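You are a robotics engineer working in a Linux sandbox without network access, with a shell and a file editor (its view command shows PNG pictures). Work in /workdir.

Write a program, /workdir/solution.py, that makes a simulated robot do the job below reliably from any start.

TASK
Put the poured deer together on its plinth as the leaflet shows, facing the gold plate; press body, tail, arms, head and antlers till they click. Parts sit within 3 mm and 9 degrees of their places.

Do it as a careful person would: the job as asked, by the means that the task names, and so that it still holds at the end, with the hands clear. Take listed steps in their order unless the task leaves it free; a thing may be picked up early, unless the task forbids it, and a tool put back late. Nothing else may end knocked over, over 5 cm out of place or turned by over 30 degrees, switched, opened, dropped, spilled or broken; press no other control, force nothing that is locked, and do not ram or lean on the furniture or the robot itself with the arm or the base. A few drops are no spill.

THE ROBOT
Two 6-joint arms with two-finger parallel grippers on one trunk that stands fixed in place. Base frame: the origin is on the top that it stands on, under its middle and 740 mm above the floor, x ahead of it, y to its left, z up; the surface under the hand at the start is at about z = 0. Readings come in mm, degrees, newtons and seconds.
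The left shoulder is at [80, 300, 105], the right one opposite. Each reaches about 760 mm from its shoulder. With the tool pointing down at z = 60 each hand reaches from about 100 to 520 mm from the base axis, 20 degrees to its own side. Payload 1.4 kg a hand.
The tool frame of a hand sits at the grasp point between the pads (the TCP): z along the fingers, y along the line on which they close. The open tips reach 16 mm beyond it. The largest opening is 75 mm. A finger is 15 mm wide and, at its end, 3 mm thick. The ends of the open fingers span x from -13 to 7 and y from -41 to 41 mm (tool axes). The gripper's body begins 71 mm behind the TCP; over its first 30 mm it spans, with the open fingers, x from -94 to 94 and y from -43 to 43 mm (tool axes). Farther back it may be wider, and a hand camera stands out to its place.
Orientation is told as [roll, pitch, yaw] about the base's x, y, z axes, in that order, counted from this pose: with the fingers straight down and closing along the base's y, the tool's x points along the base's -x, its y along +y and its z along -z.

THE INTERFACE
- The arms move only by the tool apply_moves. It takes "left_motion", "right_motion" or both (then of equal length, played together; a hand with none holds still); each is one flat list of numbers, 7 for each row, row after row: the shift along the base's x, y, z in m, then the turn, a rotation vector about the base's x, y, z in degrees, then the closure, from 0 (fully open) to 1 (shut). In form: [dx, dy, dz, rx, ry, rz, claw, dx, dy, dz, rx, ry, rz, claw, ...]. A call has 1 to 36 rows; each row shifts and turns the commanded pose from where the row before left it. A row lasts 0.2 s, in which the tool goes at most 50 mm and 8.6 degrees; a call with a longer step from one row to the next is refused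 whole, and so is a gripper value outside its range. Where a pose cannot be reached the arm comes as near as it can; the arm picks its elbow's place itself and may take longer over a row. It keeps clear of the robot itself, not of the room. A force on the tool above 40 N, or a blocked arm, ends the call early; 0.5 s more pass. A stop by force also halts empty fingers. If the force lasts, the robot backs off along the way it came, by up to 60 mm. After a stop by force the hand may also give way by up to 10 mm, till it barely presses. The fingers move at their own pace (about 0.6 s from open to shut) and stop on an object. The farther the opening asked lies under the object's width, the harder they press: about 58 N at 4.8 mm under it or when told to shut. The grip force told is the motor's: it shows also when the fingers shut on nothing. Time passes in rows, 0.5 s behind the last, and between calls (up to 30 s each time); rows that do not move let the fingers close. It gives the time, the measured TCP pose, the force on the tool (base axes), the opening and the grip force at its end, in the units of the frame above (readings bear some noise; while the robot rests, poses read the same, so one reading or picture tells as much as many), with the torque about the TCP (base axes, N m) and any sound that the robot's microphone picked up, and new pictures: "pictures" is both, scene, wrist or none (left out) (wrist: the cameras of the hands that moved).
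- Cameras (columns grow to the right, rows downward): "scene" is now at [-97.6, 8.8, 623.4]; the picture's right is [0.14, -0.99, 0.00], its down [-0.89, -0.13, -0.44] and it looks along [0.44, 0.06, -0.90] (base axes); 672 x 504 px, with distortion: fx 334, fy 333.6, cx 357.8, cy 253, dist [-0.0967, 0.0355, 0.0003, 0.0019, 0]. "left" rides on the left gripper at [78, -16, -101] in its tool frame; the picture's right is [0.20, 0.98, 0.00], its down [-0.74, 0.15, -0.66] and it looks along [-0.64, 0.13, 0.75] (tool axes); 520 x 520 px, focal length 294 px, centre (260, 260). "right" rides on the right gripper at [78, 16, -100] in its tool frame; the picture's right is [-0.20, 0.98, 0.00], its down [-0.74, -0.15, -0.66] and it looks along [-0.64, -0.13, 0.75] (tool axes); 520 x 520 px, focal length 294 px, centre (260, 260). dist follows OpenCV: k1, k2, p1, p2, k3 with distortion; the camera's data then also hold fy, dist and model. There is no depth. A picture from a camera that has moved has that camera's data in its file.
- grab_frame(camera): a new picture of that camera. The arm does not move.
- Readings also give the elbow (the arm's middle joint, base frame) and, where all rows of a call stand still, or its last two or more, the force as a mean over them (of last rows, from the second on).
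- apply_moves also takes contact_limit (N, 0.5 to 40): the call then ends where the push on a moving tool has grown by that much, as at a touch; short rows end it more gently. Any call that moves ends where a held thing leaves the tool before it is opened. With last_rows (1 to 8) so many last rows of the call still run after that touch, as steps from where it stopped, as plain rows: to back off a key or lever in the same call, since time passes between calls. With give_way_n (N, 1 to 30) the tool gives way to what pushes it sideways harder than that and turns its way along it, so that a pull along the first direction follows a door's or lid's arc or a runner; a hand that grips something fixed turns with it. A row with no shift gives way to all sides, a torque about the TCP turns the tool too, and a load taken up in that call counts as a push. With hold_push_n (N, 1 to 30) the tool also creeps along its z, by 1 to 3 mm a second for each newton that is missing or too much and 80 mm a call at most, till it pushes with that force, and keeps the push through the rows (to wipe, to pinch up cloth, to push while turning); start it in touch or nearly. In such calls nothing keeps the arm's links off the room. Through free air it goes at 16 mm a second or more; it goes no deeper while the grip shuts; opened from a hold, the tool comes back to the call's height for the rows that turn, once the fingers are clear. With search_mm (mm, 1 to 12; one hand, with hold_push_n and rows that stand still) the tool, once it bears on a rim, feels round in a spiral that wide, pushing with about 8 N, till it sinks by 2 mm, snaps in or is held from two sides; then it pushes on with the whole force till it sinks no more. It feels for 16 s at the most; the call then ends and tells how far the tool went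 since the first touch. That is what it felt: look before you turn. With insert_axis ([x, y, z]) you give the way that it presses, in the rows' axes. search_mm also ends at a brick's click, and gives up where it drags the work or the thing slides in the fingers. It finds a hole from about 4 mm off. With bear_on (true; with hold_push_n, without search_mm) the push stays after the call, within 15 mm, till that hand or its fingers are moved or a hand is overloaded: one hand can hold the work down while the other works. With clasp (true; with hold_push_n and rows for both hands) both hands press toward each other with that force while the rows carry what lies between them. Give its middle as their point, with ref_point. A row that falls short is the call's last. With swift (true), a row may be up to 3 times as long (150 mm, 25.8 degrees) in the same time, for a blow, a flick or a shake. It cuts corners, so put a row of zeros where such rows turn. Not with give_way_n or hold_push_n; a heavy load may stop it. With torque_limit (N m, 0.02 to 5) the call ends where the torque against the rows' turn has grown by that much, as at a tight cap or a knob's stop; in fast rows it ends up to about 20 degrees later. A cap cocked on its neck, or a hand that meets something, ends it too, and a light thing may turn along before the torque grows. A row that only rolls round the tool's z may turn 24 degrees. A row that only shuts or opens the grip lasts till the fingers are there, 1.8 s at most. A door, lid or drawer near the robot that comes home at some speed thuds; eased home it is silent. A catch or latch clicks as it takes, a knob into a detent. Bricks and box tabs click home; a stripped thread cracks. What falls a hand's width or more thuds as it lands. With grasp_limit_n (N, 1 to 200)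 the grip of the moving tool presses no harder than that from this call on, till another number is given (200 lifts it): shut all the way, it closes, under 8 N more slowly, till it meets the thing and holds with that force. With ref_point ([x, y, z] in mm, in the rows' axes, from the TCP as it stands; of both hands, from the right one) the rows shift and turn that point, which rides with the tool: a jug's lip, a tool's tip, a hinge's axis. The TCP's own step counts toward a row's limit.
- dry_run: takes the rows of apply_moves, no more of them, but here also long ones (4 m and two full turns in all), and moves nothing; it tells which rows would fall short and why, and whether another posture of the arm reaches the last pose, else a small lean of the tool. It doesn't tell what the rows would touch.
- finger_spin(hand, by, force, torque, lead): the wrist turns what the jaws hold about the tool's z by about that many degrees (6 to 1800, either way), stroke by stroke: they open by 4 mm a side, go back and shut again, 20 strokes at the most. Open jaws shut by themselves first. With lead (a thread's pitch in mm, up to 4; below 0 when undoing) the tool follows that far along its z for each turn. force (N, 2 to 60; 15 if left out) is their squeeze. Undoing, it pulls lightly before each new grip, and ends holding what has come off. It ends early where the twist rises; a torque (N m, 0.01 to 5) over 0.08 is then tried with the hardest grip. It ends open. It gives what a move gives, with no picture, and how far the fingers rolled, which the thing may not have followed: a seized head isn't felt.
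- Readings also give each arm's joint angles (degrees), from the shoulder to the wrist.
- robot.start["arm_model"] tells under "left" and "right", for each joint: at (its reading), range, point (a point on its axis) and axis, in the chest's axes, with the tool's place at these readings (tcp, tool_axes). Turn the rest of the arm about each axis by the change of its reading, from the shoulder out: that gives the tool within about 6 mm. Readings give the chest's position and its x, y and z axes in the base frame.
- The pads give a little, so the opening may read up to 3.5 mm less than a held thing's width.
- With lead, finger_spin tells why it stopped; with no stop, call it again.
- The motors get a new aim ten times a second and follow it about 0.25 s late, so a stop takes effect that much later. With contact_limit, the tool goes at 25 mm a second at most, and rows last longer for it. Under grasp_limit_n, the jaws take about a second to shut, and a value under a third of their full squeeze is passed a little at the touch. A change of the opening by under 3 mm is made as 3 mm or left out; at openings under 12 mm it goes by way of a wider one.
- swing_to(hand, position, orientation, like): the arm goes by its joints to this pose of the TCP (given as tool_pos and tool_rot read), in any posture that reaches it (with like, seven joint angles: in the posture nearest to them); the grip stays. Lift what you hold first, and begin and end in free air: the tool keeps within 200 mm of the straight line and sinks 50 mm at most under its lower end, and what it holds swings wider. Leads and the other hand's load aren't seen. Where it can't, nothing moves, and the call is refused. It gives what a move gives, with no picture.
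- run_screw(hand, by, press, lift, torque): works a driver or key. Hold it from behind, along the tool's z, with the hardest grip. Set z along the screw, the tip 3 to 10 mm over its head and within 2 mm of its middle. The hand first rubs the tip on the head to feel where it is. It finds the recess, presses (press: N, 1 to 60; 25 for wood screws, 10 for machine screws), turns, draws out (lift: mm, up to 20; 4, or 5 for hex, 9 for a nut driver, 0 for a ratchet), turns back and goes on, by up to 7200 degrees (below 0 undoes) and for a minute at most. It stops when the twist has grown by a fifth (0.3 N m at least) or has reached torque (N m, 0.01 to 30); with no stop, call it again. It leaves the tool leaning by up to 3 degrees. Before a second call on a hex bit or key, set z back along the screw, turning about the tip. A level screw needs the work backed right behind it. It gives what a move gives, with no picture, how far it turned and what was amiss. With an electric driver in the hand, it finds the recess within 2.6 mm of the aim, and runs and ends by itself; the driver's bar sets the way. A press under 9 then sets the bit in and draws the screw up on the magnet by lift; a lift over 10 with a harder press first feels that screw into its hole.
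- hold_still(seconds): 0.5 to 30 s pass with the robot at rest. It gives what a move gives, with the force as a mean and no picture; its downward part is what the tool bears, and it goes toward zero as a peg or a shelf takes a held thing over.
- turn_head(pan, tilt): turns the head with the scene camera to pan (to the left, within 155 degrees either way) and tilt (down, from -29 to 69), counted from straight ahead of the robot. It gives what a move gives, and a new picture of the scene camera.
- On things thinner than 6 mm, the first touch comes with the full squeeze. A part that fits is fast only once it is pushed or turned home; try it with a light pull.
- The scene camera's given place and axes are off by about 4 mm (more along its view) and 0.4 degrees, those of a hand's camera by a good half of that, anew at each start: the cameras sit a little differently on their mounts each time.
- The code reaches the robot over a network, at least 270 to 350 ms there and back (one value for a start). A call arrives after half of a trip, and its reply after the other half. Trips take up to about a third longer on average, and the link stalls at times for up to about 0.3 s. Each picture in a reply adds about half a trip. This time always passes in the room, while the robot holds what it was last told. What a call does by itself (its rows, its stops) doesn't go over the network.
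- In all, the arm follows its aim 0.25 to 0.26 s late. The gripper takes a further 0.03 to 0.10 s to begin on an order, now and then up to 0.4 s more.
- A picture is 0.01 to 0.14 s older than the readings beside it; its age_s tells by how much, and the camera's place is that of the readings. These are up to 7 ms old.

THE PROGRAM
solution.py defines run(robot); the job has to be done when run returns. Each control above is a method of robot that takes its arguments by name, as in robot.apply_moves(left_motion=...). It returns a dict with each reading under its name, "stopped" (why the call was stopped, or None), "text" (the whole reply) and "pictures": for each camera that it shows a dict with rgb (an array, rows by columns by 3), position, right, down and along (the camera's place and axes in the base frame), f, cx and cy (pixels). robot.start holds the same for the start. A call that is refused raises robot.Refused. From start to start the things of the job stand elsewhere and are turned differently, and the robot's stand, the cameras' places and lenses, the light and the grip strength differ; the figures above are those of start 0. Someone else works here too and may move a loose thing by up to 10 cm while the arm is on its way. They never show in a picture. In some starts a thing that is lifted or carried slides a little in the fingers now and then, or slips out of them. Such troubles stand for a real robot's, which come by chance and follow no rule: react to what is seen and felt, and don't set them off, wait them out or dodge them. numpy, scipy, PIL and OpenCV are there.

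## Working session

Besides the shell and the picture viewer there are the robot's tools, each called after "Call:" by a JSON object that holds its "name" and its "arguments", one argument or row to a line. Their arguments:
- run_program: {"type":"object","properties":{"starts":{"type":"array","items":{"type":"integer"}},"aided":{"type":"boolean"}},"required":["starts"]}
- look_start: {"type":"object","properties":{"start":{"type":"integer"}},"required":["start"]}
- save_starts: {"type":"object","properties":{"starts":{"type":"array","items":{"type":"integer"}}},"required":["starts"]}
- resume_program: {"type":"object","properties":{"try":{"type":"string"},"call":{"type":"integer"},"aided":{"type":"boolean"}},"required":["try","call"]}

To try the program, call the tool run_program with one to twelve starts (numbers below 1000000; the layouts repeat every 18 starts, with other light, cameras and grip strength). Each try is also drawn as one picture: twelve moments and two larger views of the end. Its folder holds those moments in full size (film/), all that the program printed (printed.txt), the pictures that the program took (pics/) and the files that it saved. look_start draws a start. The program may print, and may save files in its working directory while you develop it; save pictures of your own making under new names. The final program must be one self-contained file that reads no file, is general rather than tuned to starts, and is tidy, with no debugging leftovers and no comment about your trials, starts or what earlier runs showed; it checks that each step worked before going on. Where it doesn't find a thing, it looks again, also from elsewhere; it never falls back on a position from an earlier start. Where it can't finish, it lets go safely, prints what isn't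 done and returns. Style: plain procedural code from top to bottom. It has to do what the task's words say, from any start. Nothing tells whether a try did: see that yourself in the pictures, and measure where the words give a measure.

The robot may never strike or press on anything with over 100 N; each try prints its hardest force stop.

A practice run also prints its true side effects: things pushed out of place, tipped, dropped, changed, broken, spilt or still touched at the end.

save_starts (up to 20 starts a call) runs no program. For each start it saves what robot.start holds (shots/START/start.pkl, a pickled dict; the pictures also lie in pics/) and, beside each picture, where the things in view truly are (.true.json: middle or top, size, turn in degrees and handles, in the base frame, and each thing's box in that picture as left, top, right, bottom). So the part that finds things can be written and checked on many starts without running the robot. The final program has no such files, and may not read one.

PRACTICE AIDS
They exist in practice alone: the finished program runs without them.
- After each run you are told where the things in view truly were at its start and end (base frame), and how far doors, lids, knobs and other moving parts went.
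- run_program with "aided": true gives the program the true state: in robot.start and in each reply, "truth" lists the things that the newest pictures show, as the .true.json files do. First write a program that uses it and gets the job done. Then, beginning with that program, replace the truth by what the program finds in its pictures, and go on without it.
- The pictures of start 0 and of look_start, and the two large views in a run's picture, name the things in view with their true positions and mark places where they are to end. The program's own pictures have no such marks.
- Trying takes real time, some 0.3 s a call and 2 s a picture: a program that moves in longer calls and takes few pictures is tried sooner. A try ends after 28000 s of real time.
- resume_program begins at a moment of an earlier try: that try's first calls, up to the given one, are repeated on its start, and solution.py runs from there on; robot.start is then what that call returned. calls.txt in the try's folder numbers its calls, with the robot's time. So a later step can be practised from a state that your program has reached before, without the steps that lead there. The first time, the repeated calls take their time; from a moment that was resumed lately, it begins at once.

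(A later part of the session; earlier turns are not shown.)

```bash
cd /workdir && cat src/75_looking.py
```

```text
# ---------------------------------------------------------------- looking

ON_TABLE = ("rack", "plinth", "body", "head", "first leg", "second leg", "collar", "orange arm", "green arm")
IN_RACK = ("gold antler", "blue antler", "tail")
SIGHT, SEEN_WELL, SEEN_CLEARLY, LEAST_MERIT = 330, 0.6, 0.9, 0.33
HELD_DOUBT = np.array([1, 0.4, 1, 2, 3, 2])
POST_DOUBT = np.array([0.5, 0.5, 0.3, 3, 3, 3])
SLID_DOUBT = np.array([4, 0.5, 4, 3, 7, 3])
MOVED_DOUBT = np.array([3, 3, 0, 0, 0, 3])
FALLEN_DOUBT = np.array([2.5, 2.5, 2.5, 6, 6, 6])
SWEEP = ((430, 120), (300, 380), (560, 380), (130, 130), (130, -130), (300, -380), (560, -380), (430, -120))

backdrop = {}


@cache
def view_candidates(aside):
    """Turns of a camera, each with a downward ray that passes above the fingers in its picture, and a distance factor."""
    chance, count = np.random.default_rng(0), 60000
    R = Rotation.random(count, random_state=chance).as_matrix()
    spots = np.c_[chance.uniform((-0.55, -0.3), (0.55, 0), (count, 2)) * aside + (0, -0.33), np.ones(count)]
    rays = np.einsum("nij,nj->ni", R, spots / np.linalg.norm(spots, axis=1, keepdims=True))
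    down = rays[:, 2] < -0.2
    return R[down], rays[down], chance.uniform(1, 1.8, down.sum())


def viewing_joints(hand, point, distance, dislike, subjects=(), partner_at=()):
    """Joint angles at which a hand's camera has a free view of the point, from a direction that is little disliked."""
    R, rays, far = view_candidates(len(partner_at) > 0)
    cameras = np.tile(np.eye(4), (len(rays), 1, 1))
    cameras[:, :3, :3], cameras[:, :3, 3] = R, point - rays * distance * far[:, None]
    q = joints_at(hand, cameras @ inverse(hands[hand]["mount"]))
    room, partner = room_at(hand, q), other(hand)
    costs = dislike(rays) + 2.5 * far + np.abs(q - joints_now(hand)).max(1) / 200 - np.minimum(room, 20) / 40
    order = cheapest(np.where(room > 6, costs, np.inf), 2400)
    for some in (order[i:i + 200] for i in range(0, len(order), 200)):
        some = some[free_gaps(hand, q[some], hands[hand]["width"]) > 14]
        if not len(some):
            continue
        balls = padded(arm_balls(hand, q[some], hands[hand]["width"]))
        sight = point - rays[some, None] * np.arange(24, 130, 5)[:, None]
        sight = np.concatenate([sight, np.full(sight.shape[:2] + (1,), 3.0)], -1)
        gaps = gaps_to_things(sight, poses_without(*subjects))
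        gaps = np.minimum(gaps, gaps_to_arm(sight, partner, joints_now(partner)[None], hands[partner]["width"]))
        for angles in partner_at:
            for part, margin in ((balls[:, :ON_FINGERS], 26), (balls[:, ON_FINGERS:], 34)):
                gaps = np.minimum(gaps, gaps_to_arm(part, partner, angles[None], hands[partner]["width"] + 2 * FINGER_GAP) - margin)
        if (gaps > 0).any():
            return q[some[np.argmax(gaps > 0)]]
    return None


def from_above(elevation):
    return lambda rays: ((np.degrees(np.arcsin(-rays[:, 2])) - elevation) / 20) ** 2


def hand_views(robot, *cameras):
    """Pictures of the hands' cameras, taken at rest."""
    reply = play(robot, **{hand + "_motion": row(hand, REST) for hand in cameras}, pictures="wrist")
    arms = {hand: {key: hands[hand][key] for key in ("read", "width")} for hand in HANDS}
    return {hand: {**make_view(reply["pictures"][hand]), "pose": pose_of((hand, "camera")), "hand": hand, "arms": arms} for hand in cameras}


def scene_view(robot):
    """A picture of the head's camera. It tells which pixels have changed, where the backdrop showed the bare table."""
    view = make_view(robot.grab_frame(camera="scene")["pictures"]["scene"])
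    view["changed"] = 1
    if backdrop:
        change = np.abs(cv2.GaussianBlur(np.log((view["rgb"] + 0.1) / (backdrop["rgb"] + 0.1)), (0, 0), 1)).max(2)
        view["changed"] = np.maximum(cv2.dilate(np.clip(change / 0.04 - 1, 0, 1), np.ones((3, 3), np.uint8)), 1 - backdrop["open"])
    return view


def table_doubt(name, pose, spread):
    upright = pose[2, 2] > 0.99 and kind_of(name) not in PEGGED
    return (spread, spread, 0.05, 0.05, 0.05, 6) if upright else (spread, spread, 1.5, 5, 5, 8)


def find_in(view, name, spread=10):
    """Put a thing on the table where the picture's colours best speak for it. Tells whether they do anywhere."""
    for merit, pose in sightings(view, name)[:1]:
        if merit > LEAST_MERIT:
            place_thing(name, None, pose, table_doubt(name, pose, spread))
            return True
    return False


def study(views, names=None):
    """Update the belief from hand pictures.

    Tells for each thing which of its outline points were met. A hidden thing has none, and a missing thing is left out.
    """
    eyes = [view["pose"][:3, 3] for view in views.values()]
    near = [name for name, pose in poses_without("leaflet").items() if np.linalg.norm(eyes - pose[:3, 3], axis=1).min() < SIGHT]
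    names = names or near + [hand for hand in views if not held_by(hand)]
    showing = {name for hand, view in views.items() for name, line in seen_outlines(hand, view, names).items() if len(line["pixel"]) > 22}
    met, seen = take_in(views, names), {name: np.zeros(0) for name in names if name not in showing}
    for (_, name), hits in met.items():
        seen[name] = np.r_[seen.get(name, []), hits]
    return seen


def study_both_ways(views, name):
    """Study pictures; a part whose back is much like its front is also tried turned round."""
    before, trials = copy_of_belief(), []
    for yaw in (0, 180) if name in ("body", "head") else (0,):
        return_to(before)
        things[name]["pose"] = things[name]["pose"] @ standing(0, 0, 0, yaw)
        seen = study(views)
        trials.append((merit_of(seen, name), seen, copy_of_belief()))
    _, seen, after = max(trials, key=lambda trial: trial[0])
    return_to(after)
    return seen


def share_of(seen, name):
    return np.mean(seen[name]) if len(seen.get(name, ())) else 0


def merit_of(seen, name):
    return np.sum(seen.get(name, 0) - SEEN_WELL)


def seen_well(seen, name):
    return share_of(seen, name) > SEEN_WELL


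def slid_pose(views, name, seen):
    """A pose between the pads that fits the pictures clearly better than the one that a held part is believed to have, or None."""
    before, pad = copy_of_belief(), frame(PAD_SPOTS[0])
    best, to_beat, share = None, 1.12 * max(merit_of(seen, name), 0) + 2 * (name in seen), share_of(seen, name)
    for angle in (0,) if name == "tail" else (0, -16, 16, -32, 32, -48, 48):
        if share > SEEN_CLEARLY:
            break
        place_thing(name, things[name]["on"], pad @ frame(R=about(1, angle)) @ inverse(pad) @ things[name]["pose"], SLID_DOUBT)
        seen = study(views, [name])
        if merit_of(seen, name) > to_beat:
            best, to_beat, share = things[name]["pose"], merit_of(seen, name), share_of(seen, name)
        return_to(before)
    return best


def study_with_loads(views):
    """Study pictures, allowing for held parts that have slid in the fingers."""
    loads = [held_by(hand) for hand in views if held_by(hand)]
    for name in loads:
        add_doubt(name, 0.2 * HELD_DOUBT)
    before = copy_of_belief()
    seen = study(views)
    for name in loads:
        pose = slid_pose(views, name, seen)
        if pose is not None:
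            return_to(before)
            place_thing(name, things[name]["on"], pose, SLID_DOUBT / 2)
            seen = study(views)
    return seen


def look(robot, *cameras):
    """Take pictures with the hands' cameras and study them."""
    return study_with_loads(hand_views(robot, *cameras))


def expect(seen, *names):
    """Make sure that things are seen, or are hidden while what carries them is not missing."""
    for name in filter(None, names):
        if name not in seen:
            raise Trouble(f"the {name} is not where it should be")
        if not len(seen[name]) and things[name]["on"] in things:
            expect(seen, things[name]["on"])


def nearer_hand(point):
    return "left" if point[1] > 0 else "right"


def view_of(robot, point, distance, dislike, subjects=()):
    """A picture of the point from a free hand's camera, or None where neither gets a free view."""
    for hand in (nearer_hand(point), other(nearer_hand(point))):
        if held_by(hand):
            continue
        if not held_by(other(hand)):
            park(robot, other(hand))
        q = viewing_joints(hand, point, distance, dislike, subjects)
        if q is not None and route(hand, q) is not None:
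            travel(robot, hand, q)
            return hand_views(robot, hand)[hand]
    return None


def close_views(robot, name, elevations):
    """Pictures of where a thing is believed to be at the time, each from another side and from about its elevation."""
    rays = []
    for elevation in elevations:
        def dislike(options):
            return from_above(elevation)(options) + sum(4 * np.maximum(options @ ray - 0.6, 0) for ray in rays)

        point = middle_of(name, pose_of(name))
        riders = [thing for thing in things if bottom_of(thing) == bottom_of(name)]
        view = view_of(robot, point, {"rack": 270, "plinth": 200}.get(name, 165), dislike, riders)
        if view is None:
            return
        rays.append(unit(point - view["pose"][:3, 3]))
        yield view


def confirm(robot, name):
    """Tells whether a thing is about where it is believed to be."""
    for view in close_views(robot, name, (35, 35)):
        add_doubt(bottom_of(name), MOVED_DOUBT)
        if seen_well(study({view["hand"]: view}), name):
            return True
    return False


def inspect_on_table(robot, name):
    """Look closely at where a thing is believed to be, until two views agree on how it lies. Tells whether they do."""
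    for count, view in enumerate(close_views(robot, name, (55,) * 4)):
        before = pose_of(name)
        if not find_in(view, name):
            if count > 0:
                break
        elif seen_well(study_both_ways({view["hand"]: view}, name), name) and lie_alike(name, before, pose_of(name)):
            return True
    return False


def inspect_in_rack(robot, name):
    """Look from several sides until one post, and one way round in it, clearly fits a part best. Tells whether one does."""
    posts = free_posts(name)
    totals = np.zeros(len(posts))
    for count, view in enumerate(close_views(robot, name, (50, 45, 35, 55))):
        views = {view["hand"]: view}
        study(views, [thing for thing in things if thing != name and bottom_of(thing) == "rack"] + [view["hand"]])
        before = copy_of_belief()
        for number, post in enumerate(posts):
            place_thing(name, "rack", post, POST_DOUBT)
            totals[number] += max(share_of(study(views, [name]), name) - 0.5, 0)
            return_to(before)
        if totals.max() > 0:
            place_thing(name, "rack", posts[totals.argmax()], POST_DOUBT)
            study(views, [name])
        if count > 0 and totals.max() > 0.55 and totals.max() - np.sort(totals)[-2] > 0.3:
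            return True
    return False


def inspect(robot, name):
    return inspect_in_rack(robot, name) if things[name]["on"] == "rack" else inspect_on_table(robot, name)


def study_again(before, views, name, pose):
    """Return to an earlier belief, put a part at pose, and study pictures taken since.

    Gives the share of the part's outline that is met in each, and the part's pose before each camera.
    """
    return_to(before)
    place_thing(name, None, pose, FALLEN_DOUBT)
    shares, poses = [], []
    for view in views:
        for hand in HANDS:
            hands[hand].update(view["arms"][hand])
        shares.append(share_of(study({view["hand"]: view}), name) or 0.35)
        poses.append(inverse(pose_of((view["hand"], "camera"))) @ pose_of(name))
    return np.array(shares), poses


def sockets_for(name):
    """Pairs of a carrier and a pose on it in which a part could stick: its own place, and the rack's free posts."""
    own = [(PLACES[name][0], raised(PLACES[name][1], CATCH.get(kind_of(name), 0)))] if name in PLACES else []
    return own + [("rack", post) for post in (free_posts(name) if kind_of(name) in PEGGED else ())]


def settle_on_pose(before, views, name):
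    """Put a fallen part as it fits the pictures best. Gives how well it fits, and its lead over other ways of lying."""
    guesses, trials = sightings_in_space(views, name, middle_of(name, pose_of(name))), []
    middle = middle_of(name, guesses[0][1])
    guesses += [(1.12, pose_of(on) @ pose) for on, pose in sockets_for(name) if np.linalg.norm(middle_of(name, pose_of(on) @ pose) - middle) < 12]
    for merit, pose in guesses:
        shares, poses = study_again(before, views, name, pose)
        buried = max(-apply(pose_of(name), SHAPES[name]["corners"])[:, 2].min() - 3, 0)
        trials.append((merit + shares.mean() - buried / 30, pose_of(name), shares, poses, copy_of_belief()))
    score, pose, shares, poses, after = max(trials, key=lambda trial: trial[0])
    return_to(after)
    lead = score - max([0] + [trial[0] for trial in trials if not lie_alike(name, pose, trial[1])])
    if name == "collar":
        vote = sum(map(bore_vote, views, poses))
        things[name]["pose"], lead = pose @ (COLLAR_OVER if vote > 0 else np.eye(4)), min(lead, abs(vote) / 8)
    return np.sort(shares)[1:].mean(), lead


def inspect_fallen(robot, name, clue):
    """Look from several sides at where a part may have fallen, until one pose alone fits the pictures. Tells whether one does.

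    The clue is the picture that suggests the place, if there is one.
    """
    before, views, fit, middle = copy_of_belief(), [], 0, middle_of(name, pose_of(name))
    points = resting_points(name, middle)
    score = -np.linalg.norm(points - middle, axis=1) / 500
    if clue:
        score += colour_shares({**clue, "evidence": evidence_for(clue, name)}, name, points, 10)

    def move_to_likeliest():
        near = (score > score.max() - 0.1) & (np.linalg.norm(points - points[score.argmax()], axis=1) < 25)
        things[name]["pose"][:3, 3] += points[near].mean(0) - middle_of(name, pose_of(name))

    move_to_likeliest()
    for view in close_views(robot, name, (55, 45, 30, 50, 25, 40, 25, 50)):
        view["evidence"] = evidence_for(view, name)
        view["shares"] = colour_shares(view, name, points, 2)
        views.append(view)
        score += view["shares"]
        if not fit:
            move_to_likeliest()
        showing = [view for view in views if view["shares"][score.argmax()] > 0.3]
        if len(views) > 2 * len(showing) + 1:
            return False
        if len(showing) > 2 and showing[-1] is view:
            fit, lead = settle_on_pose(before, showing, name)
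            if fit < 0.45 or fit > 0.9 - 0.05 * len(showing) and (lead > 0.08 or len(showing) > 5):
                break
    if fit > 0.62:
        lodge(name)
    return fit > 0.62


def lodge(name):
    """Note it if a part has fallen into its place or into a post of the rack; else note how it lies."""
    pose = pose_of(name)
    for on, socket in sockets_for(name):
        if np.linalg.norm(difference(pose, pose_of(on) @ socket) * (1, 1, 1, 0.3, 0.3, 0.3)) < 6 if on == "rack" else sits_in_place(name):
            place_thing(name, on, inverse(pose_of(on)) @ pose, HELD_DOUBT)
            things[name]["fallen"] = False
            return
    if apply(pose, SHAPES[name]["corners"])[:, 2].min() < 3:
        things[name]["lay"] = pose[2, :3]


def clues(robot, name):
    """Poses on the table near which a loose thing may be, the likeliest first, each with the picture that suggests it."""
    last = pose_of(name) if has_fallen(name) else None
    park(robot, *[hand for hand in HANDS if not held_by(hand)])
    view = scene_view(robot)
    yield from [(pose, view) for merit, pose in sightings(view, name)[:3] if merit > (0 if has_fallen(name) else LEAST_MERIT / 3)]
    if has_fallen(name):
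        yield last, None
    elif name in PLACES and backdrop or name in IN_RACK:
        return
    for x, y in SWEEP:
        view = view_of(robot, np.array([x, y, 0.0]), 280, from_above(65), [name])
        yield from [(pose, view) for merit, pose in (sightings(view, name)[:2] if view else ()) if merit > LEAST_MERIT]


def seek(robot, name):
    """Find a loose thing: where it was last seen, then with the head's camera, then with the hands' all over the table."""
    if name in things and not has_fallen(name) and inspect(robot, name):
        return
    last, tried = things.get(name, {}).copy(), []
    for pose, view in clues(robot, name):
        if all(np.linalg.norm(pose[:3, 3] - earlier) > 30 for earlier in tried):
            tried.append(pose[:3, 3].copy())
            place_thing(name, None, pose, table_doubt(name, pose, 10))
            if inspect_fallen(robot, name, view) if has_fallen(name) else inspect(robot, name):
                return
    place_thing(name, last.get("on"), last.get("pose", standing(*SWEEP[0])), FALLEN_DOUBT)
    if name not in PLACES or has_fallen(name):
        raise Trouble(f"the {name} is nowhere to be seen")
    mark_fallen(name)
    seek(robot, name)


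def seek_with_load(robot, name):
    seek(robot, name)
    for part in [part for part in things if name == "rack" == things[part]["on"]]:
        seek(robot, part)


def check_table(robot, lost=None):
    """Find anew the loose things, but for a lost one, that the head's camera does not see in their places."""
    view = scene_view(robot)
    for name in [name for name in ON_TABLE if things[name]["on"] is None and name != lost]:
        gain, area, _ = colour_fit(view, evidence_for(view, name), name, pose_of(name), 7)
        if -np.inf < gain < -0.15 * area:
            find_in(view, name)
            seek_with_load(robot, name)


def link_arms(robot):
    """Let both hands' cameras see one thing at the same time, which tells how the arms stand to each other."""
    for name in ("plinth", "head", "body"):
        seek(robot, name)
        for hand in HANDS:
            def dislike(rays):
                return from_above(45)(rays) + 3 * SIDE[hand] * rays[:, 1]

            q = viewing_joints(hand, middle_of(name, pose_of(name)), 220, dislike, [name])
            if q is not None and route(hand, q) is not None:
                travel(robot, hand, q)
        views, before = hand_views(robot, *HANDS), copy_of_belief()
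        if find_in(views["left"], name, 15) and len(take_in(views, [name])) == 2:
            return
        return_to(before)


def survey(robot):
    """Find all the things, first from afar and then from close by."""
    start_belief(robot.start)
    backdrop.clear()
    take_in({hand: make_view(robot.start["pictures"][hand]) for hand in HANDS}, HANDS)
    view = make_view(robot.start["pictures"]["scene"])
    for parked in (False, True):
        place_thing("leaflet", None, sighting_of_leaflet(view)[1], np.zeros(6))
        for name in ON_TABLE:
            find_in(view, name)
        if not parked:
            park(robot, *HANDS)
            things.clear()
            view = scene_view(robot)
    link_arms(robot)
    for name in sorted(ON_TABLE, key=lambda name: pose_of(name)[1, 3] if name in things else np.inf):
        seek(robot, name)
    for name in IN_RACK:
        place_thing(name, "rack", likeliest_post(view, name), POST_DOUBT)
        seek(robot, name)
    park(robot, *HANDS)
    view = scene_view(robot)
    backdrop.update(rgb=view["rgb"], open=cv2.erode(open_pixels(view, pieces_without("leaflet")), np.ones((9, 9), np.uint8)))
```

```bash
cd /workdir && cat src/80_handling.py
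```

```text
# ---------------------------------------------------------------- handling parts

GRIP_N, FULL_GRIP, TOUCH_N, WIGGLE_N, MOST_N = 40, 200, 5, 6, 35
PUSHES = (12, 17, 22, 27, 31, 35, 39, 43)
TWISTS = (0, 3, 6, 2, -2, -6, -2, 3, 0)
SEATED_DOUBT = (0.25, 0.25, 0.25, 0.7, 0.7, 1.5)
LET_GO_DOUBT = (1, 1, 1.5, 3, 3, 3)
FEELERS = ((0, 0), (0, 0), (1.2, 0), (-1.2, 0), (0, 1.2), (0, -1.2))


def reach_for(robot, hand, name, grasp, width, cameras):
    """Bring the open fingers round a part, steering by pictures."""
    open_in_the_clear(robot, hand, width + 2 * FINGER_GAP)
    add_doubt(bottom_of(name), HELD_DOUBT / 2 if things[name]["on"] in HANDS else MOVED_DOUBT)
    for back in (BACK_OFF + 45, BACK_OFF):
        q = joints_at(hand, backed(pose_of(name) @ grasp, back))
        if back == BACK_OFF or room_at(hand, q) > 3 and free_gaps(hand, q[None], hands[hand]["width"])[0] > 8:
            travel(robot, hand, q)
            expect(look(robot, *cameras), name)
    settle(robot, hand, backed(pose_of(name) @ grasp, BACK_OFF), 1.2)
    glide(robot, hand, pose_of(name) @ grasp, 7)
    look(robot, *cameras)
    settle(robot, hand, pose_of(name) @ grasp, 0.7)
    if np.linalg.norm(difference(pose_of(name) @ grasp, pose_of(hand))[:3]) > 3:
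        raise Trouble(f"the {hand} hand does not get round the {name}")


def grip(robot, hand, name, grasp, width):
    """Shut the fingers on a part."""
    pose = inverse(pose_of(hand)) @ pose_of(name)
    hands[hand]["closure"] = 1.0
    drive(robot, hand, [REST], grasp_limit_n=GRIP_N)
    if not max(width - 5.5, 2) < hands[hand]["width"] < width + 3:
        set_opening(robot, hand, max(width, hands[hand]["width"]) + 2 * FINGER_GAP)
        raise Trouble(f"the fingers missed the {name}")
    place_thing(name, hand, frame((0, -(pose @ grasp)[1, 3], 0)) @ pose, HELD_DOUBT)
    things[name].update(width=width, fallen=False)


def let_go(robot, hand, width):
    set_opening(robot, hand, width + 2 * FINGER_GAP)
    back_away(robot, hand)


def pick(robot, name, plan):
    hand, lift = plan["hand"], lift_for(name)
    park(robot, other(hand))
    reach_for(robot, hand, name, plan["grasp"], plan["width"], [hand])
    grip(robot, hand, name, plan["grasp"], plan["width"])
    glide(robot, hand, raised(pose_of(hand), lift + 2), 5)
    expect(look(robot, hand), name)


def hand_over(robot, name, plan):
    giver, taker = plan["hand"], plan["to"]
    park(robot, taker)
    travel(robot, giver, joints_at(giver, plan["pose"] @ plan["grasp"]))
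    reach_for(robot, taker, name, plan["hold"], plan["span"], HANDS)
    grip(robot, taker, name, plan["hold"], plan["span"])
    let_go(robot, giver, plan["width"])
    expect(look(robot, *HANDS), name)


def hidden_shares(hand, name, rays):
    """For each of the rays, the share of a held part that other things or its hand hide from that side."""
    points = apply(pose_of(name), skin(name)[::len(skin(name)) // 40])
    sight = points[None, :, None] - rays[:, None, None] * np.arange(3, 90, 3)[:, None]
    sight = np.concatenate([sight, np.zeros(sight.shape[:3] + (1,))], -1).reshape(-1, sight.shape[2], 4)
    gaps = np.minimum(gaps_to_things(sight, poses_without(name), 2), gaps_to_arm(sight, hand, joints_now(hand)[None], hands[hand]["width"]))
    return (gaps < 0).reshape(len(rays), -1).mean(1)


def post_watcher(robot, hand, name, on, poses):
    """Bring the other hand's camera to watch a part from the side while the hand goes through the poses. Gives the cameras."""
    point, own = pose_of(name)[:3, 3] - 4 * UP, pose_of((hand, "camera"))[:3, 3]
    sides = np.array([about(2, azimuth) @ about(1, dip)[:, 0] for azimuth in range(0, 360, 12) for dip in (14, 26, 40, 55)])
    hidden = hidden_shares(hand, name, sides)

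    def dislike(rays):
        shunned = 2 * (rays @ unit(point - own)) ** 2 + 1.5 * (rays @ poses[0][:3, 1]) ** 2
        return from_above(22)(rays) + shunned + 5 * hidden[np.argmax(rays @ sides.T, 1)]

    q = viewing_joints(other(hand), point, 150, dislike, [name, on], [joints_at(hand, T) for T in poses])
    if q is None or route(other(hand), q) is None:
        return [hand]
    travel(robot, other(hand), q)
    return list(HANDS)


def lower(robot, hand, goal):
    """Lower the hand through the poses goal(height) until it meets resistance. Gives the height that is left."""
    level = (pose_of(hand) - goal(0))[2, 3]
    while True:
        target = level - 12 if level > 17 else -6
        reply = drive(robot, hand, steps_along(hand, straight_line(hand, goal(target), 1.5)), contact_limit=TOUCH_N)
        before, level = level, (pose_of(hand) - goal(0))[2, 3]
        if reply["stopped"]:
            return level
        if target < 0 or level > before - 6:
            drive(robot, hand, [np.r_[0, 0, max(level - target - 2, 0), 0, 0, 0]])
            return level


def pressing_pose(hand, T, point, force, give=1):
    """The pose to ask for so that the tool, read at T, presses straight down at its point; with give 0, the pose then read.

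    The joints are springs: to press with a force, each is told to go on by as much as that force bends it.
    """
    q = joints_for(hand, T)
    torques = push_torques(hand, q, point)
    return tool_at(hand, q + force * (give * torques / JOINT_SPRINGS + np.r_[0, arm_error(hand)[SAG] * torques[1:5], 0]))


def lean_on(robot, hand, point, before, after, rows, **options):
    """Go from one state, a pose and a downward force, toward another.

    Gives the reply, the state that was reached, and how far the point then lies from where that state has it.
    """
    way = difference(after[0], before[0])
    states = [(nudged(before[0], share * way), before[1] + share * (after[1] - before[1])) for share in np.linspace(0, 1, rows + 1)]
    reply = drive(robot, hand, steps_through([pressing_pose(hand, T, point, force) for T, force in states]), **options)
    short_row = re.search(r"out of reach\D*(\d+)", reply["text"])
    state = states[int(short_row[1]) - 1] if short_row else after
    return reply, state, apply(hands[hand]["read"], point) - apply(pressing_pose(hand, state[0], point, state[1], 0), point)


def wiggle(robot, hand, name):
    """Twist a part that sticks at the mouth of its hole to and fro under a light push, until it sinks."""
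    start, point = hands[hand]["read"], things[name]["pose"][:3, 3]
    axis, state = frame(apply(start, point)), (start, 0)
    for twist in TWISTS:
        reply, state, drift = lean_on(robot, hand, point, state, (axis @ standing(0, 0, 0, twist) @ inverse(axis) @ start, WIGGLE_N), 3)
        if reply["stopped"]:
            return
        if drift[2] < -2:
            break
    lean_on(robot, hand, point, state, (raised(state[0], min(drift[2], 0)), 0), 3)


def insert(robot, hand, name, goal, level, deep_enough, cameras):
    """Line a held part up over its place by pictures and lower it in; where it sticks, try again a little aside."""
    for feeler in FEELERS:
        aside = frame(pose_of(name)[:3, :2] @ feeler * (1, 1, 0))
        for _ in range(3):
            settle(robot, hand, aside @ goal(level + 3), 0.6)
            expect(look(robot, *cameras), name)
            if np.linalg.norm(difference(aside @ goal(level + 3), pose_of(hand))[:2]) < 1:
                break
        level = lower(robot, hand, lambda height: aside @ goal(height))
        if level > min(deep_enough, 5):
            wiggle(robot, hand, name)
            bottom = raised(pose_of(hand), (goal(0) - pose_of(hand))[2, 3])
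            level = lower(robot, hand, lambda height: raised(bottom, height))
        if level < deep_enough:
            return
        add_doubt(name, HELD_DOUBT / 2)
        add_doubt("plinth", MOVED_DOUBT / 2)
    raise Trouble(f"the {name} does not go in")


def press(robot, hand, name):
    """Press a held part straight down in its place, harder and harder, until it clicks."""
    park(robot, other(hand))
    start, point = hands[hand]["read"], things[name]["pose"][:3, 3]
    state, sunk = (start, 0), 0
    for force in np.unique(np.minimum(PUSHES, hardest_push(hand, joints_for(hand, start), point))):
        reply, state, drift = lean_on(robot, hand, point, state, (raised(start, -sunk), force), 5, grasp_limit_n=FULL_GRIP)
        if reply["stopped"]:
            return
        sunk = np.clip(sunk - drift[2], 0, CATCH[kind_of(name)] + 3)
        if has_clicked(name) or state[1] < force or np.hypot(*drift[:2]) > 6 or np.linalg.norm(reply[hand + "_force"]) > MOST_N:
            break
    lean_on(robot, hand, point, state, (raised(start, -sunk), 2), 10)


def has_clicked(name):
    return belief["clicks"] > things[name].get("clicks before", np.inf)


def leave(robot, hand, name, on, cameras):
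    """Let go of a part that has been set down, and see how it stands."""
    width = things[name]["width"]
    add_doubt(name, HELD_DOUBT)
    if on:
        add_doubt(bottom_of(on), MOVED_DOUBT / 2)
    if has_clicked(name):
        place_thing(name, *PLACES[name], SEATED_DOUBT)
    look(robot, *cameras)
    if not has_clicked(name):
        place_thing(name, on, inverse(pose_of(on)) @ pose_of(name), LET_GO_DOUBT)
    let_go(robot, hand, width)
    add_doubt(bottom_of(name), MOVED_DOUBT / 2)
    seen = look(robot, *cameras)
    if not has_clicked(name):
        expect(seen, name)


def put(robot, name, plan):
    """Set a held part down on the table, in the rack or in its place."""
    hand, on, pose = plan["hand"], plan["to"], plan["pose"]
    mouth = MOUTH[kind_of(name)] if on else 0
    catch = CATCH.get(kind_of(name), 0) if on and on == PLACES[name][0] else 0
    seat = PLACES[name][1] if catch else pose

    def goal(height):
        return raised(pose_of(on) @ seat, height) @ inverse(things[name]["pose"])

    park(robot, other(hand))
    add_doubt(name, HELD_DOUBT / 2)
    if on:
        add_doubt(bottom_of(on), MOVED_DOUBT)
    for height in (mouth + 45, mouth + 7):
        q = joints_at(hand, goal(height))
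        if height == mouth + 7 or room_at(hand, q) > 3 and free_gaps(hand, q[None], hands[hand]["width"])[0] > 12:
            travel(robot, hand, q)
            expect(look(robot, hand), name, on)
    lowest = arm_balls(hand, joints_at(hand, goal(catch))[None], hands[hand]["width"])
    if gaps_to_things(lowest, poses_without(name))[0] < -1:
        raise Trouble(f"the {name} has slid too far in the fingers")
    cameras = [hand]
    if on:
        cameras = post_watcher(robot, hand, name, on, [*map(goal, np.linspace(mouth + 7, 0, 3)), backed(goal(0), BACK_OFF)])
    insert(robot, hand, name, goal, mouth, catch + 2.2 if on else 5, cameras)
    if catch and np.allclose(pose, seat) and not has_clicked(name):
        press(robot, hand, name)
        cameras = [hand]
        if not has_clicked(name) and not (name in look(robot, hand) and sits_in_place(name)):
            raise Trouble(f"the {name} does not go in")
    leave(robot, hand, name, on, cameras)
    if on is None and pose[2, 2] > 0.99:
        place_thing(name, None, standing(*pose_of(name)[:2, 3], 0, heading(pose_of(name)[:3, 0])), table_doubt(name, pose, 2))


def press_home(robot, name, plan):
    """Take a new hold of a part that stands in its place, and press it."""
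    hand, host = plan["hand"], things[name]["on"]
    park(robot, other(hand))
    reach_for(robot, hand, name, plan["grasp"], plan["width"], [hand])
    grip(robot, hand, name, plan["grasp"], plan["width"])
    press(robot, hand, name)
    leave(robot, hand, name, host, [hand])
    if not has_clicked(name):
        raise Trouble(f"the {name} does not click")


def lay_down(robot, hand):
    """Set what a hand holds down on a clear spot, whichever way up it hangs."""
    name = held_by(hand)
    corners, width = apply(things[name]["pose"], SHAPES[name]["corners"]), things[name]["width"]
    park(robot, other(hand))
    for tilt, spot in product((0, 25, 50), free_spots(name)):
        T = frame((*spot, 0), tool_axes(heading(spot - arm_base(hand)[:2]), tilt))
        T = raised(T, -min(apply(T, corners)[:, 2].min(), apply(T, (0, 0, 16))[2]))
        q = joints_at(hand, np.array([raised(T, LIFT), raised(T, -6), backed(T, BACK_OFF)]))
        if room_at(hand, q).min() > 4 and free_gaps(hand, q[:1], width + 2 * FINGER_GAP)[0] > 8:
            travel(robot, hand, q[0])
            lower(robot, hand, lambda height: raised(T, height))
            mark_fallen(name)
            let_go(robot, hand, width)
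            return
    raise Trouble(f"there is no room to put the {name} down")
```

```bash
cd /workdir && cat src/60_plans.py
```

```text
# ---------------------------------------------------------------- choosing how to bring a part

BACK_OFF, FINGER_GAP, LIFT, FIRM_PUSH = 28, 3.5, 15, 32
TOLLS = {None: 5.0, "rack": 8.0, "hand": 6.0}
GOOD_ENOUGH = (6.5, 12, 16, 20, 23)  # costs under which no wider search for a plan is worth while


def room_at(hand, q):
    return joint_room(q - arm_error(hand)[ZEROS])


def tightness(room, gap):
    """The cost of working with so many degrees to the joints' stops and so many mm to other things."""
    costs = np.maximum(12 - room, 0) ** 2 / 40 + 4 * np.maximum(3.5 - room, 0)
    costs = costs + np.maximum(4 - gap, 0) ** 2 / 5 + 12 * np.maximum(0.5 - gap, 0)
    return np.where((room > -1) & (gap > -0.8), costs, np.inf)


def crowding(hand, balls):
    """The cost of coming so near to the robot's own parts, the other arm being parked, that it may not go there."""
    balls = np.concatenate([balls[:, :ON_FINGERS:6], balls[:, ON_FINGERS:]], 1)
    gap = np.minimum(gaps_to_fixtures(hand, balls), gaps_to_links(balls, other(hand), PARKED[None]))
    return np.where(gap > -25, np.maximum(5 - gap, 0) ** 2 / 35, np.inf)


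def lift_for(name):
    """How far a part has to be lifted to come free."""
    return MOUTH[kind_of(name)] + 6 if things[name]["on"] in things else LIFT


def stance_costs(hand, name, poses, grasps, widths, lift, wanted=True):
    """What it costs to take or leave a part at each of the poses with each wanted grasp; inf where that can't be done."""
    costs = np.full((len(poses), len(grasps)), np.inf)
    T = np.array(poses)[:, None] @ grasps[None]
    lowest = T[..., 2, 3] + 15 * T[..., 2, 2] - np.abs(T[..., 2, 1]) * (widths / 2 + FINGER_GAP)
    k, g = np.nonzero((T[..., 2, 2] < 0.1) & (lowest > 1) & wanted)
    T = T[k, g]
    q = np.stack([joints_at(hand, S) for S in (T, raised(T, lift), backed(T, BACK_OFF / 2), backed(T, BACK_OFF))], 1)
    room, gap, crowd, around = room_at(hand, q).min(1), np.full(len(T), 25.0), np.zeros(len(T)), poses_without(name)
    for station in range(4):
        left = np.flatnonzero(np.isfinite(tightness(room, gap) + crowd))
        for some in (left[i:i + 2000] for i in range(0, len(left), 2000)):
            balls = padded(arm_balls(hand, q[some, station], widths[g[some]] + 2 * FINGER_GAP * (station != 1)))
            gap[some] = np.minimum(gap[some], gaps_to_things(balls, around, 8))
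            crowd[some] = np.maximum(crowd[some], crowding(hand, balls))
    costs[k, g] = tightness(room, gap) + crowd + (np.degrees(np.arccos(np.clip(-T[:, 2, 2], -1, 1))) / 45) ** 2
    return costs


def pressing_costs(hand, name, grasps):
    """What speaks against pressing a part home with each grasp: an arm that can't bear it, or a pinch far from the peg."""
    q, point = joints_at(hand, pose_of(PLACES[name][0]) @ PLACES[name][1] @ grasps), np.linalg.inv(grasps)[:, :3, 3]
    bent = q + np.clip(0.8 * FIRM_PUSH * push_torques(hand, q, point) / JOINT_SPRINGS, -MOST_LAG, MOST_LAG)
    hindered = crowding(hand, padded(arm_balls(hand, bent, 20))) + np.maximum(3 - room_at(hand, bent), 0) / 2
    aside = np.linalg.norm((grasps @ (-1.5, 0, 9, 1))[:, :2], axis=1)
    return np.maximum(FIRM_PUSH - hardest_push(hand, q, point), 0) / 3 + np.minimum(hindered, 10) + np.maximum(aside - 12, 0)


def final_costs(hand, name, grasps, widths, early=True):
    """The poses on its host in which a part may be let go (early: before it clicks), and what each costs with each grasp."""
    (host, pose), kind = PLACES[name], kind_of(name)
    poses = [pose @ standing(0, 0, 0, yaw) for yaw in range(0, 360 if kind == "leg" else 1, 15)]
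    if early and kind != "leg":
        poses.append(raised(pose, CATCH.get(kind, 2.5)))
    costs = stance_costs(hand, name, [pose_of(host) @ pose for pose in poses], grasps, widths, MOUTH[kind] + 6)
    if kind in CATCH:
        possible = np.flatnonzero(np.isfinite(costs[0]))
        costs[0, possible] += pressing_costs(hand, name, grasps[possible]) if len(possible) else 0
    if kind != "leg":
        costs[1:] += 2.5
    return poses, costs


def free_spots(name):
    """Clear spots on the table: one between the arms and one before each."""
    grid = np.array(list(product(range(150, 440, 15), range(-390, 400, 15), [20])), float)
    gaps = np.min([distance_to(thing, apply(inverse(pose), grid)) for thing, pose in poses_without(name).items()], axis=0)
    gaps = np.minimum(gaps, np.hypot(grid[:, 0] - 60, np.abs(grid[:, 1]) - 300) - 70)
    needed = np.abs(SHAPES[name]["corners"][:, :2]).max() + 15
    spots = [np.argmax(np.minimum(gaps, needed + 50) - 0.25 * np.linalg.norm(grid[:, :2] - wish, axis=1))
             for wish in ((240, 0), (300, 200), (300, -200))]
    return [grid[i, :2] for i in dict.fromkeys(spots) if gaps[i] > needed]


def waiting_poses(name):
    """Where a part can be put down for a new grasp: pairs of a carrier and a pose on it."""
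    ups = {"arm": RESTS["arm"], "antler": RESTS["antler"], "tail": []}.get(kind_of(name), [UP])
    if "lay" in things[name] and all(angle_between(things[name]["lay"], up) > 20 for up in ups):
        ups = [*ups, things[name]["lay"]]
    poses = [(None, standing(*spot, 0, yaw) @ rest_pose(name, up))
             for up in ups for spot in free_spots(name) for yaw in range(0, 360, min(20 * len(ups), 40))]
    if kind_of(name) in PEGGED:
        poses += [("rack", pose) for pose in free_posts(name)]
    return poses


def passing_costs(giver, grasps, widths, giving, taking):
    """What it costs to pass a part from each of the grasps giving to each of the grasps taking, as far as the hands go."""
    costs = np.full((len(giving), len(taking)), np.inf)
    between = np.linalg.inv(grasps[giving])[:, None] @ grasps[taking][None]
    a, b = np.nonzero(between[..., 2, 2] < 0.5)
    shut = padded(hand_balls(other(giver), 0))
    spread = hand_balls(other(giver), 1) - hand_balls(other(giver), 0)
    gap = np.full(len(a), 25.0)
    for giver_back, taker_back in ((0, 0), (0, 14), (14, 0)):
        left = np.flatnonzero(gap > 1.5)
        for some in (left[i:i + 2000] for i in range(0, len(left), 2000)):
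            T = raised(backed(between[a[some], b[some]], taker_back), giver_back)
            balls = shut + (widths[taking[b[some]], None, None] + 2 * FINGER_GAP * (giver_back == 0)) * spread
            gap[some] = np.minimum(gap[some], gaps_to_hand(carried(T, balls), widths[giving[a[some]]] + 2 * FINGER_GAP * (giver_back > 0)))
    costs[a, b] = np.where(gap > 1.5, tightness(90, gap - 1), np.inf)
    return costs


@cache
def meeting_candidates():
    chance, T = np.random.default_rng(0), np.tile(np.eye(4), (20000, 1, 1))
    T[:, :3, :3] = Rotation.random(len(T), random_state=chance).as_matrix()
    T[:, :3, 3] = chance.uniform((170, -200, 70), (480, 200, 300), (len(T), 3))
    return T


def meeting_pose(name, giver, holds, widths):
    """A pose of the part at which both hands can work freely; holds and widths are the giver's, then the taker's."""
    poses, room = meeting_candidates(), np.full(len(meeting_candidates()), 25.0)
    pair = list(zip((giver, other(giver)), holds, widths))
    for (hand, grasp, _), back in product(pair, (0, 45)):
        room = np.minimum(room, room_at(hand, joints_at(hand, backed(poses @ grasp, back))))
        poses, room = poses[room > 6], room[room > 6]
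    poses, room = poses[:600], room[:600]
    if not len(poses):
        return None
    gap, around = np.full(len(poses), 30.0), poses_without(name)
    for (hand, grasp, width), (partner, its_grasp, its_width) in (pair, pair[::-1]):
        for back in (0, 45):
            balls = padded(arm_balls(hand, joints_at(hand, backed(poses @ grasp, back)), width + 2 * FINGER_GAP))
            apart = gaps_to_arm(balls[:, -12:], partner, joints_at(partner, poses @ its_grasp), its_width)
            gap = np.minimum.reduce([gap, gaps_to_things(balls, around, 30), gaps_to_fixtures(hand, balls), apart + 10])
    over = np.min([np.linalg.norm(poses[:, :2, 3] - pose[:2, 3], axis=1) for pose in around.values()], axis=0)
    costs = np.where(gap > 12, -room / 8 - gap / 12 + poses[:, 2, 3] / 120 - np.minimum(over, 90) / 90, np.inf)
    return poses[costs.argmin()] if np.isfinite(costs.min()) else None


def cheapest(costs, count):
    order = np.argsort(costs)[:count]
    return order[np.isfinite(costs[order])]


def shunning_costs(hand, grasps, shunned):
    """Grasps that are like those of plans that failed cost more."""
    turns = [np.linalg.norm((grasps - plan["grasp"])[:, :3, :3], axis=(1, 2)) for plan in shunned if plan["hand"] == hand]
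    return sum(4.0 * np.exp(-(turned_by / 0.7) ** 2) for turned_by in turns)


def misfit(name, pose=None):
    """How far a part is from its place: mm aside, mm too high, and degrees."""
    pose = pose_of(name) if pose is None else pose
    step = difference(pose, pose_of(PLACES[name][0]) @ PLACES[name][1])
    angle = angle_between(pose[:3, 2], UP) if kind_of(name) == "leg" else np.linalg.norm(step[3:])
    return np.hypot(*step[:2]), step[2], angle


def sits_in_place(name):
    """Tells whether a part is so far in its place that it would stay there, at its catch if it has one."""
    if PLACES[name][0] not in things:
        return False
    aside, high, angle = misfit(name)
    return aside < 3 and -3 < high < CATCH.get(kind_of(name), 2) + 2.6 and angle < 15


def plan_press(name, shunned):
    """The best hand and grasp for pressing home a part that stands in its place."""
    grasps, widths, dislike = grasps_of(name)
    costs = np.array([stance_costs(hand, name, [pose_of(name)], grasps, widths, -misfit(name)[1])[0] + dislike
                      + 2 * pressing_costs(hand, name, grasps) + shunning_costs(hand, grasps, shunned) for hand in HANDS])
    side, number = np.unravel_index(costs.argmin(), costs.shape)
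    if np.isfinite(costs.min()):
        return {"hand": HANDS[side], "grasp": grasps[number], "width": widths[number], "cost": costs.min()}
    return None


@lru_cache(maxsize=2)
def passing_table(name, giver):
    """What passing a part costs, by the taker's grasp and the giver's, as far as worked out. The last grasp is the held one."""
    return np.full((len(grasps_of(name)[0]) + 1,) * 2, np.nan, np.float32)


def fill_passing_table(name, giver, grasps, widths, giving, taking):
    table = passing_table(name, giver)
    giving = giving[np.isnan(table[np.ix_(taking, giving)]).any(0)]
    for some in (giving[i:i + 200] for i in range(0, len(giving), 200)):
        cells = np.ix_(taking, some)
        table[cells] = np.fmax(table[cells], passing_costs(giver, grasps, widths, some, taking).T)


def move_costs(ends, stays, tolls, passes, dislike):
    """For each hand, move and grasp: what it costs to bring the part home by way of that move.

    The moves are, in this order: to the ends of the way, to the stops on it, and into each grasp of the other hand.
    Also gives what the rest costs for a hand that takes a grasp.
    """
    costs = ends
    for _ in range(5):
        ahead = {hand: costs[hand].min(0) + dislike[hand] for hand in HANDS}
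        after = np.min([(stays[hand] + ahead[hand]).min(1) for hand in HANDS], axis=0) + tolls
        passed = {hand: passes[hand] + (ahead[other(hand)][:, None] + TOLLS["hand"]).astype(np.float32) for hand in HANDS}
        costs = {hand: np.vstack([ends[hand], stays[hand] + after[:, None], np.fmin(passed[hand], np.inf)], dtype=np.float32) for hand in HANDS}
    return costs, {hand: costs[hand].min(0) + dislike[hand] for hand in HANDS}


def best_start(costs):
    """The hand and the number of the grasp that cost least."""
    hand = min(HANDS, key=lambda hand: costs[hand].min())
    return hand, costs[hand].argmin()


def plan_carry(name, shunned):
    """The cheapest way to bring a part to its place. Gives its first carry: hand, grasp, and where the part goes next."""
    grasps, widths, dislike = grasps_of(name)
    holder, stops = things[name]["on"], waiting_poses(name)
    grasps, widths = np.concatenate([grasps, [inverse(things[name]["pose"])]]), np.r_[widths, things[name].get("width", 0)]
    dislike = {hand: np.r_[dislike, np.inf] + shunning_costs(hand, grasps, shunned) for hand in HANDS}
    start, ends, stays, passes = {}, {}, {}, {}
    for hand in HANDS:
        if holder in HANDS:
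            start[hand] = np.r_[np.full(len(grasps) - 1, np.inf), 0 if hand == holder else np.inf]
        else:
            start[hand] = stance_costs(hand, name, [pose_of(name)], grasps, widths, lift_for(name))[0] + dislike[hand]
        finals, ends[hand] = final_costs(hand, name, grasps, widths)
        ends[hand] += shunning_costs(hand, grasps, shunned)
        stays[hand], passes[hand] = np.full((len(stops), len(grasps)), np.inf), passing_table(name, hand)
        passes[hand][:, -1] = np.nan
    moves = [(PLACES[name][0], pose) for pose in finals] + stops
    tolls, depth, plan = np.array([TOLLS[on] for on, _ in stops]), 0, None

    for _ in range(40):
        costs, ahead = move_costs(ends, stays, tolls, passes, dislike)
        totals = {hand: start[hand] + costs[hand].min(0) for hand in HANDS}
        least = min(total.min() for total in totals.values())
        if depth < len(GOOD_ENOUGH) and least > GOOD_ENOUGH[depth]:
            for hand in HANDS:
                if depth < 2:
                    wanted = np.isfinite(start[hand]) | np.isfinite(ahead[hand]) | (depth > 0)
                    stays[hand] = stance_costs(hand, name, [pose_of(on) @ pose for on, pose in stops], grasps, widths, LIFT, wanted)
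                if depth > 0:
                    takers = cheapest(ahead[other(hand)], 40 if depth < 3 else 300)
                    fill_passing_table(name, hand, grasps, widths, np.arange(len(grasps) - 1), takers)
                fill_passing_table(name, hand, grasps, widths, cheapest(start[hand], 80), cheapest(ahead[other(hand)], 400))
            depth += 1
            continue
        if not np.isfinite(least):
            break
        (hand, number), way = best_start(totals), []
        while len(way) < 6:
            move = costs[hand][:, number].argmin()
            way.append({"hand": hand, "grasp": grasps[number], "width": widths[number], "cost": least})
            if move < len(moves):
                way[-1].update(to=moves[move][0], pose=moves[move][1])
                if move < len(finals):
                    return way[0]
                hand, number = best_start({each: stays[each][move - len(finals)] + ahead[each] for each in HANDS})
                continue
            pair = [number, move - len(moves)]
            meeting = meeting_pose(name, hand, grasps[pair], widths[pair])
            if meeting is None:
                alike = [np.linalg.norm((grasps - grasps[g])[:, :3, :3], axis=(1, 2)) < 0.35 for g in pair]
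                passes[hand][np.ix_(alike[1], alike[0])] = np.inf
                break
            hand, number = other(hand), pair[1]
            way[-1].update(to=hand, pose=meeting, hold=grasps[number], span=widths[number])
    return None


def assembly_cost(plinth):
    """What it would cost to bring home the parts that are hard to reach, with the plinth at that pose."""
    as_they_are, cost = dict(things), 0
    things["plinth"] = {"on": None, "pose": plinth}
    for name, (host, pose) in PLACES.items():
        if kind_of(name) in CATCH:
            grasps, widths, dislike = grasps_of(name)
            cost += min(20, *((final_costs(hand, name, grasps, widths, early=False)[1] + dislike).min() for hand in HANDS))
        things[name] = {"on": host, "pose": pose}
    things.clear()
    things.update(as_they_are)
    return cost


def plan_plinth():
    """Where the arms can hardly build on the plinth as it stands: a carry that shifts and turns it a little. Else None."""
    grasps, widths, _ = grasps_of("plinth")
    start, around = pose_of("plinth"), poses_without("plinth")
    rim = np.c_[ring(8, 53), np.zeros(48)]
    least_gap = min(gaps_to_things(carried(start[None], rim + (0, 0, 22, 0)), around, 30)[0], 20)
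    taking = {hand: stance_costs(hand, "plinth", [start], grasps, widths, LIFT)[0] for hand in HANDS}
    best, least = None, assembly_cost(start) - 6
    for angle, yaw in product(range(0, 360, 45), (-22, 0, 22)) if least > 8 else ():
        pose = frame(about(2, angle) @ (38, 0, 0)) @ start @ standing(0, 0, 0, yaw)
        if gaps_to_things(carried(pose[None], rim + (0, 0, 22, 0)), around, 30)[0] < least_gap:
            continue
        costs = np.array([taking[hand] + stance_costs(hand, "plinth", [pose], grasps, widths, LIFT)[0] for hand in HANDS])
        cost = assembly_cost(pose) + costs.min() / 2 if np.isfinite(costs.min()) else np.inf
        if cost < least:
            side, number = np.unravel_index(costs.argmin(), costs.shape)
            best, least = {"hand": HANDS[side], "grasp": grasps[number], "width": widths[number], "to": None, "pose": pose}, cost
    return best
```

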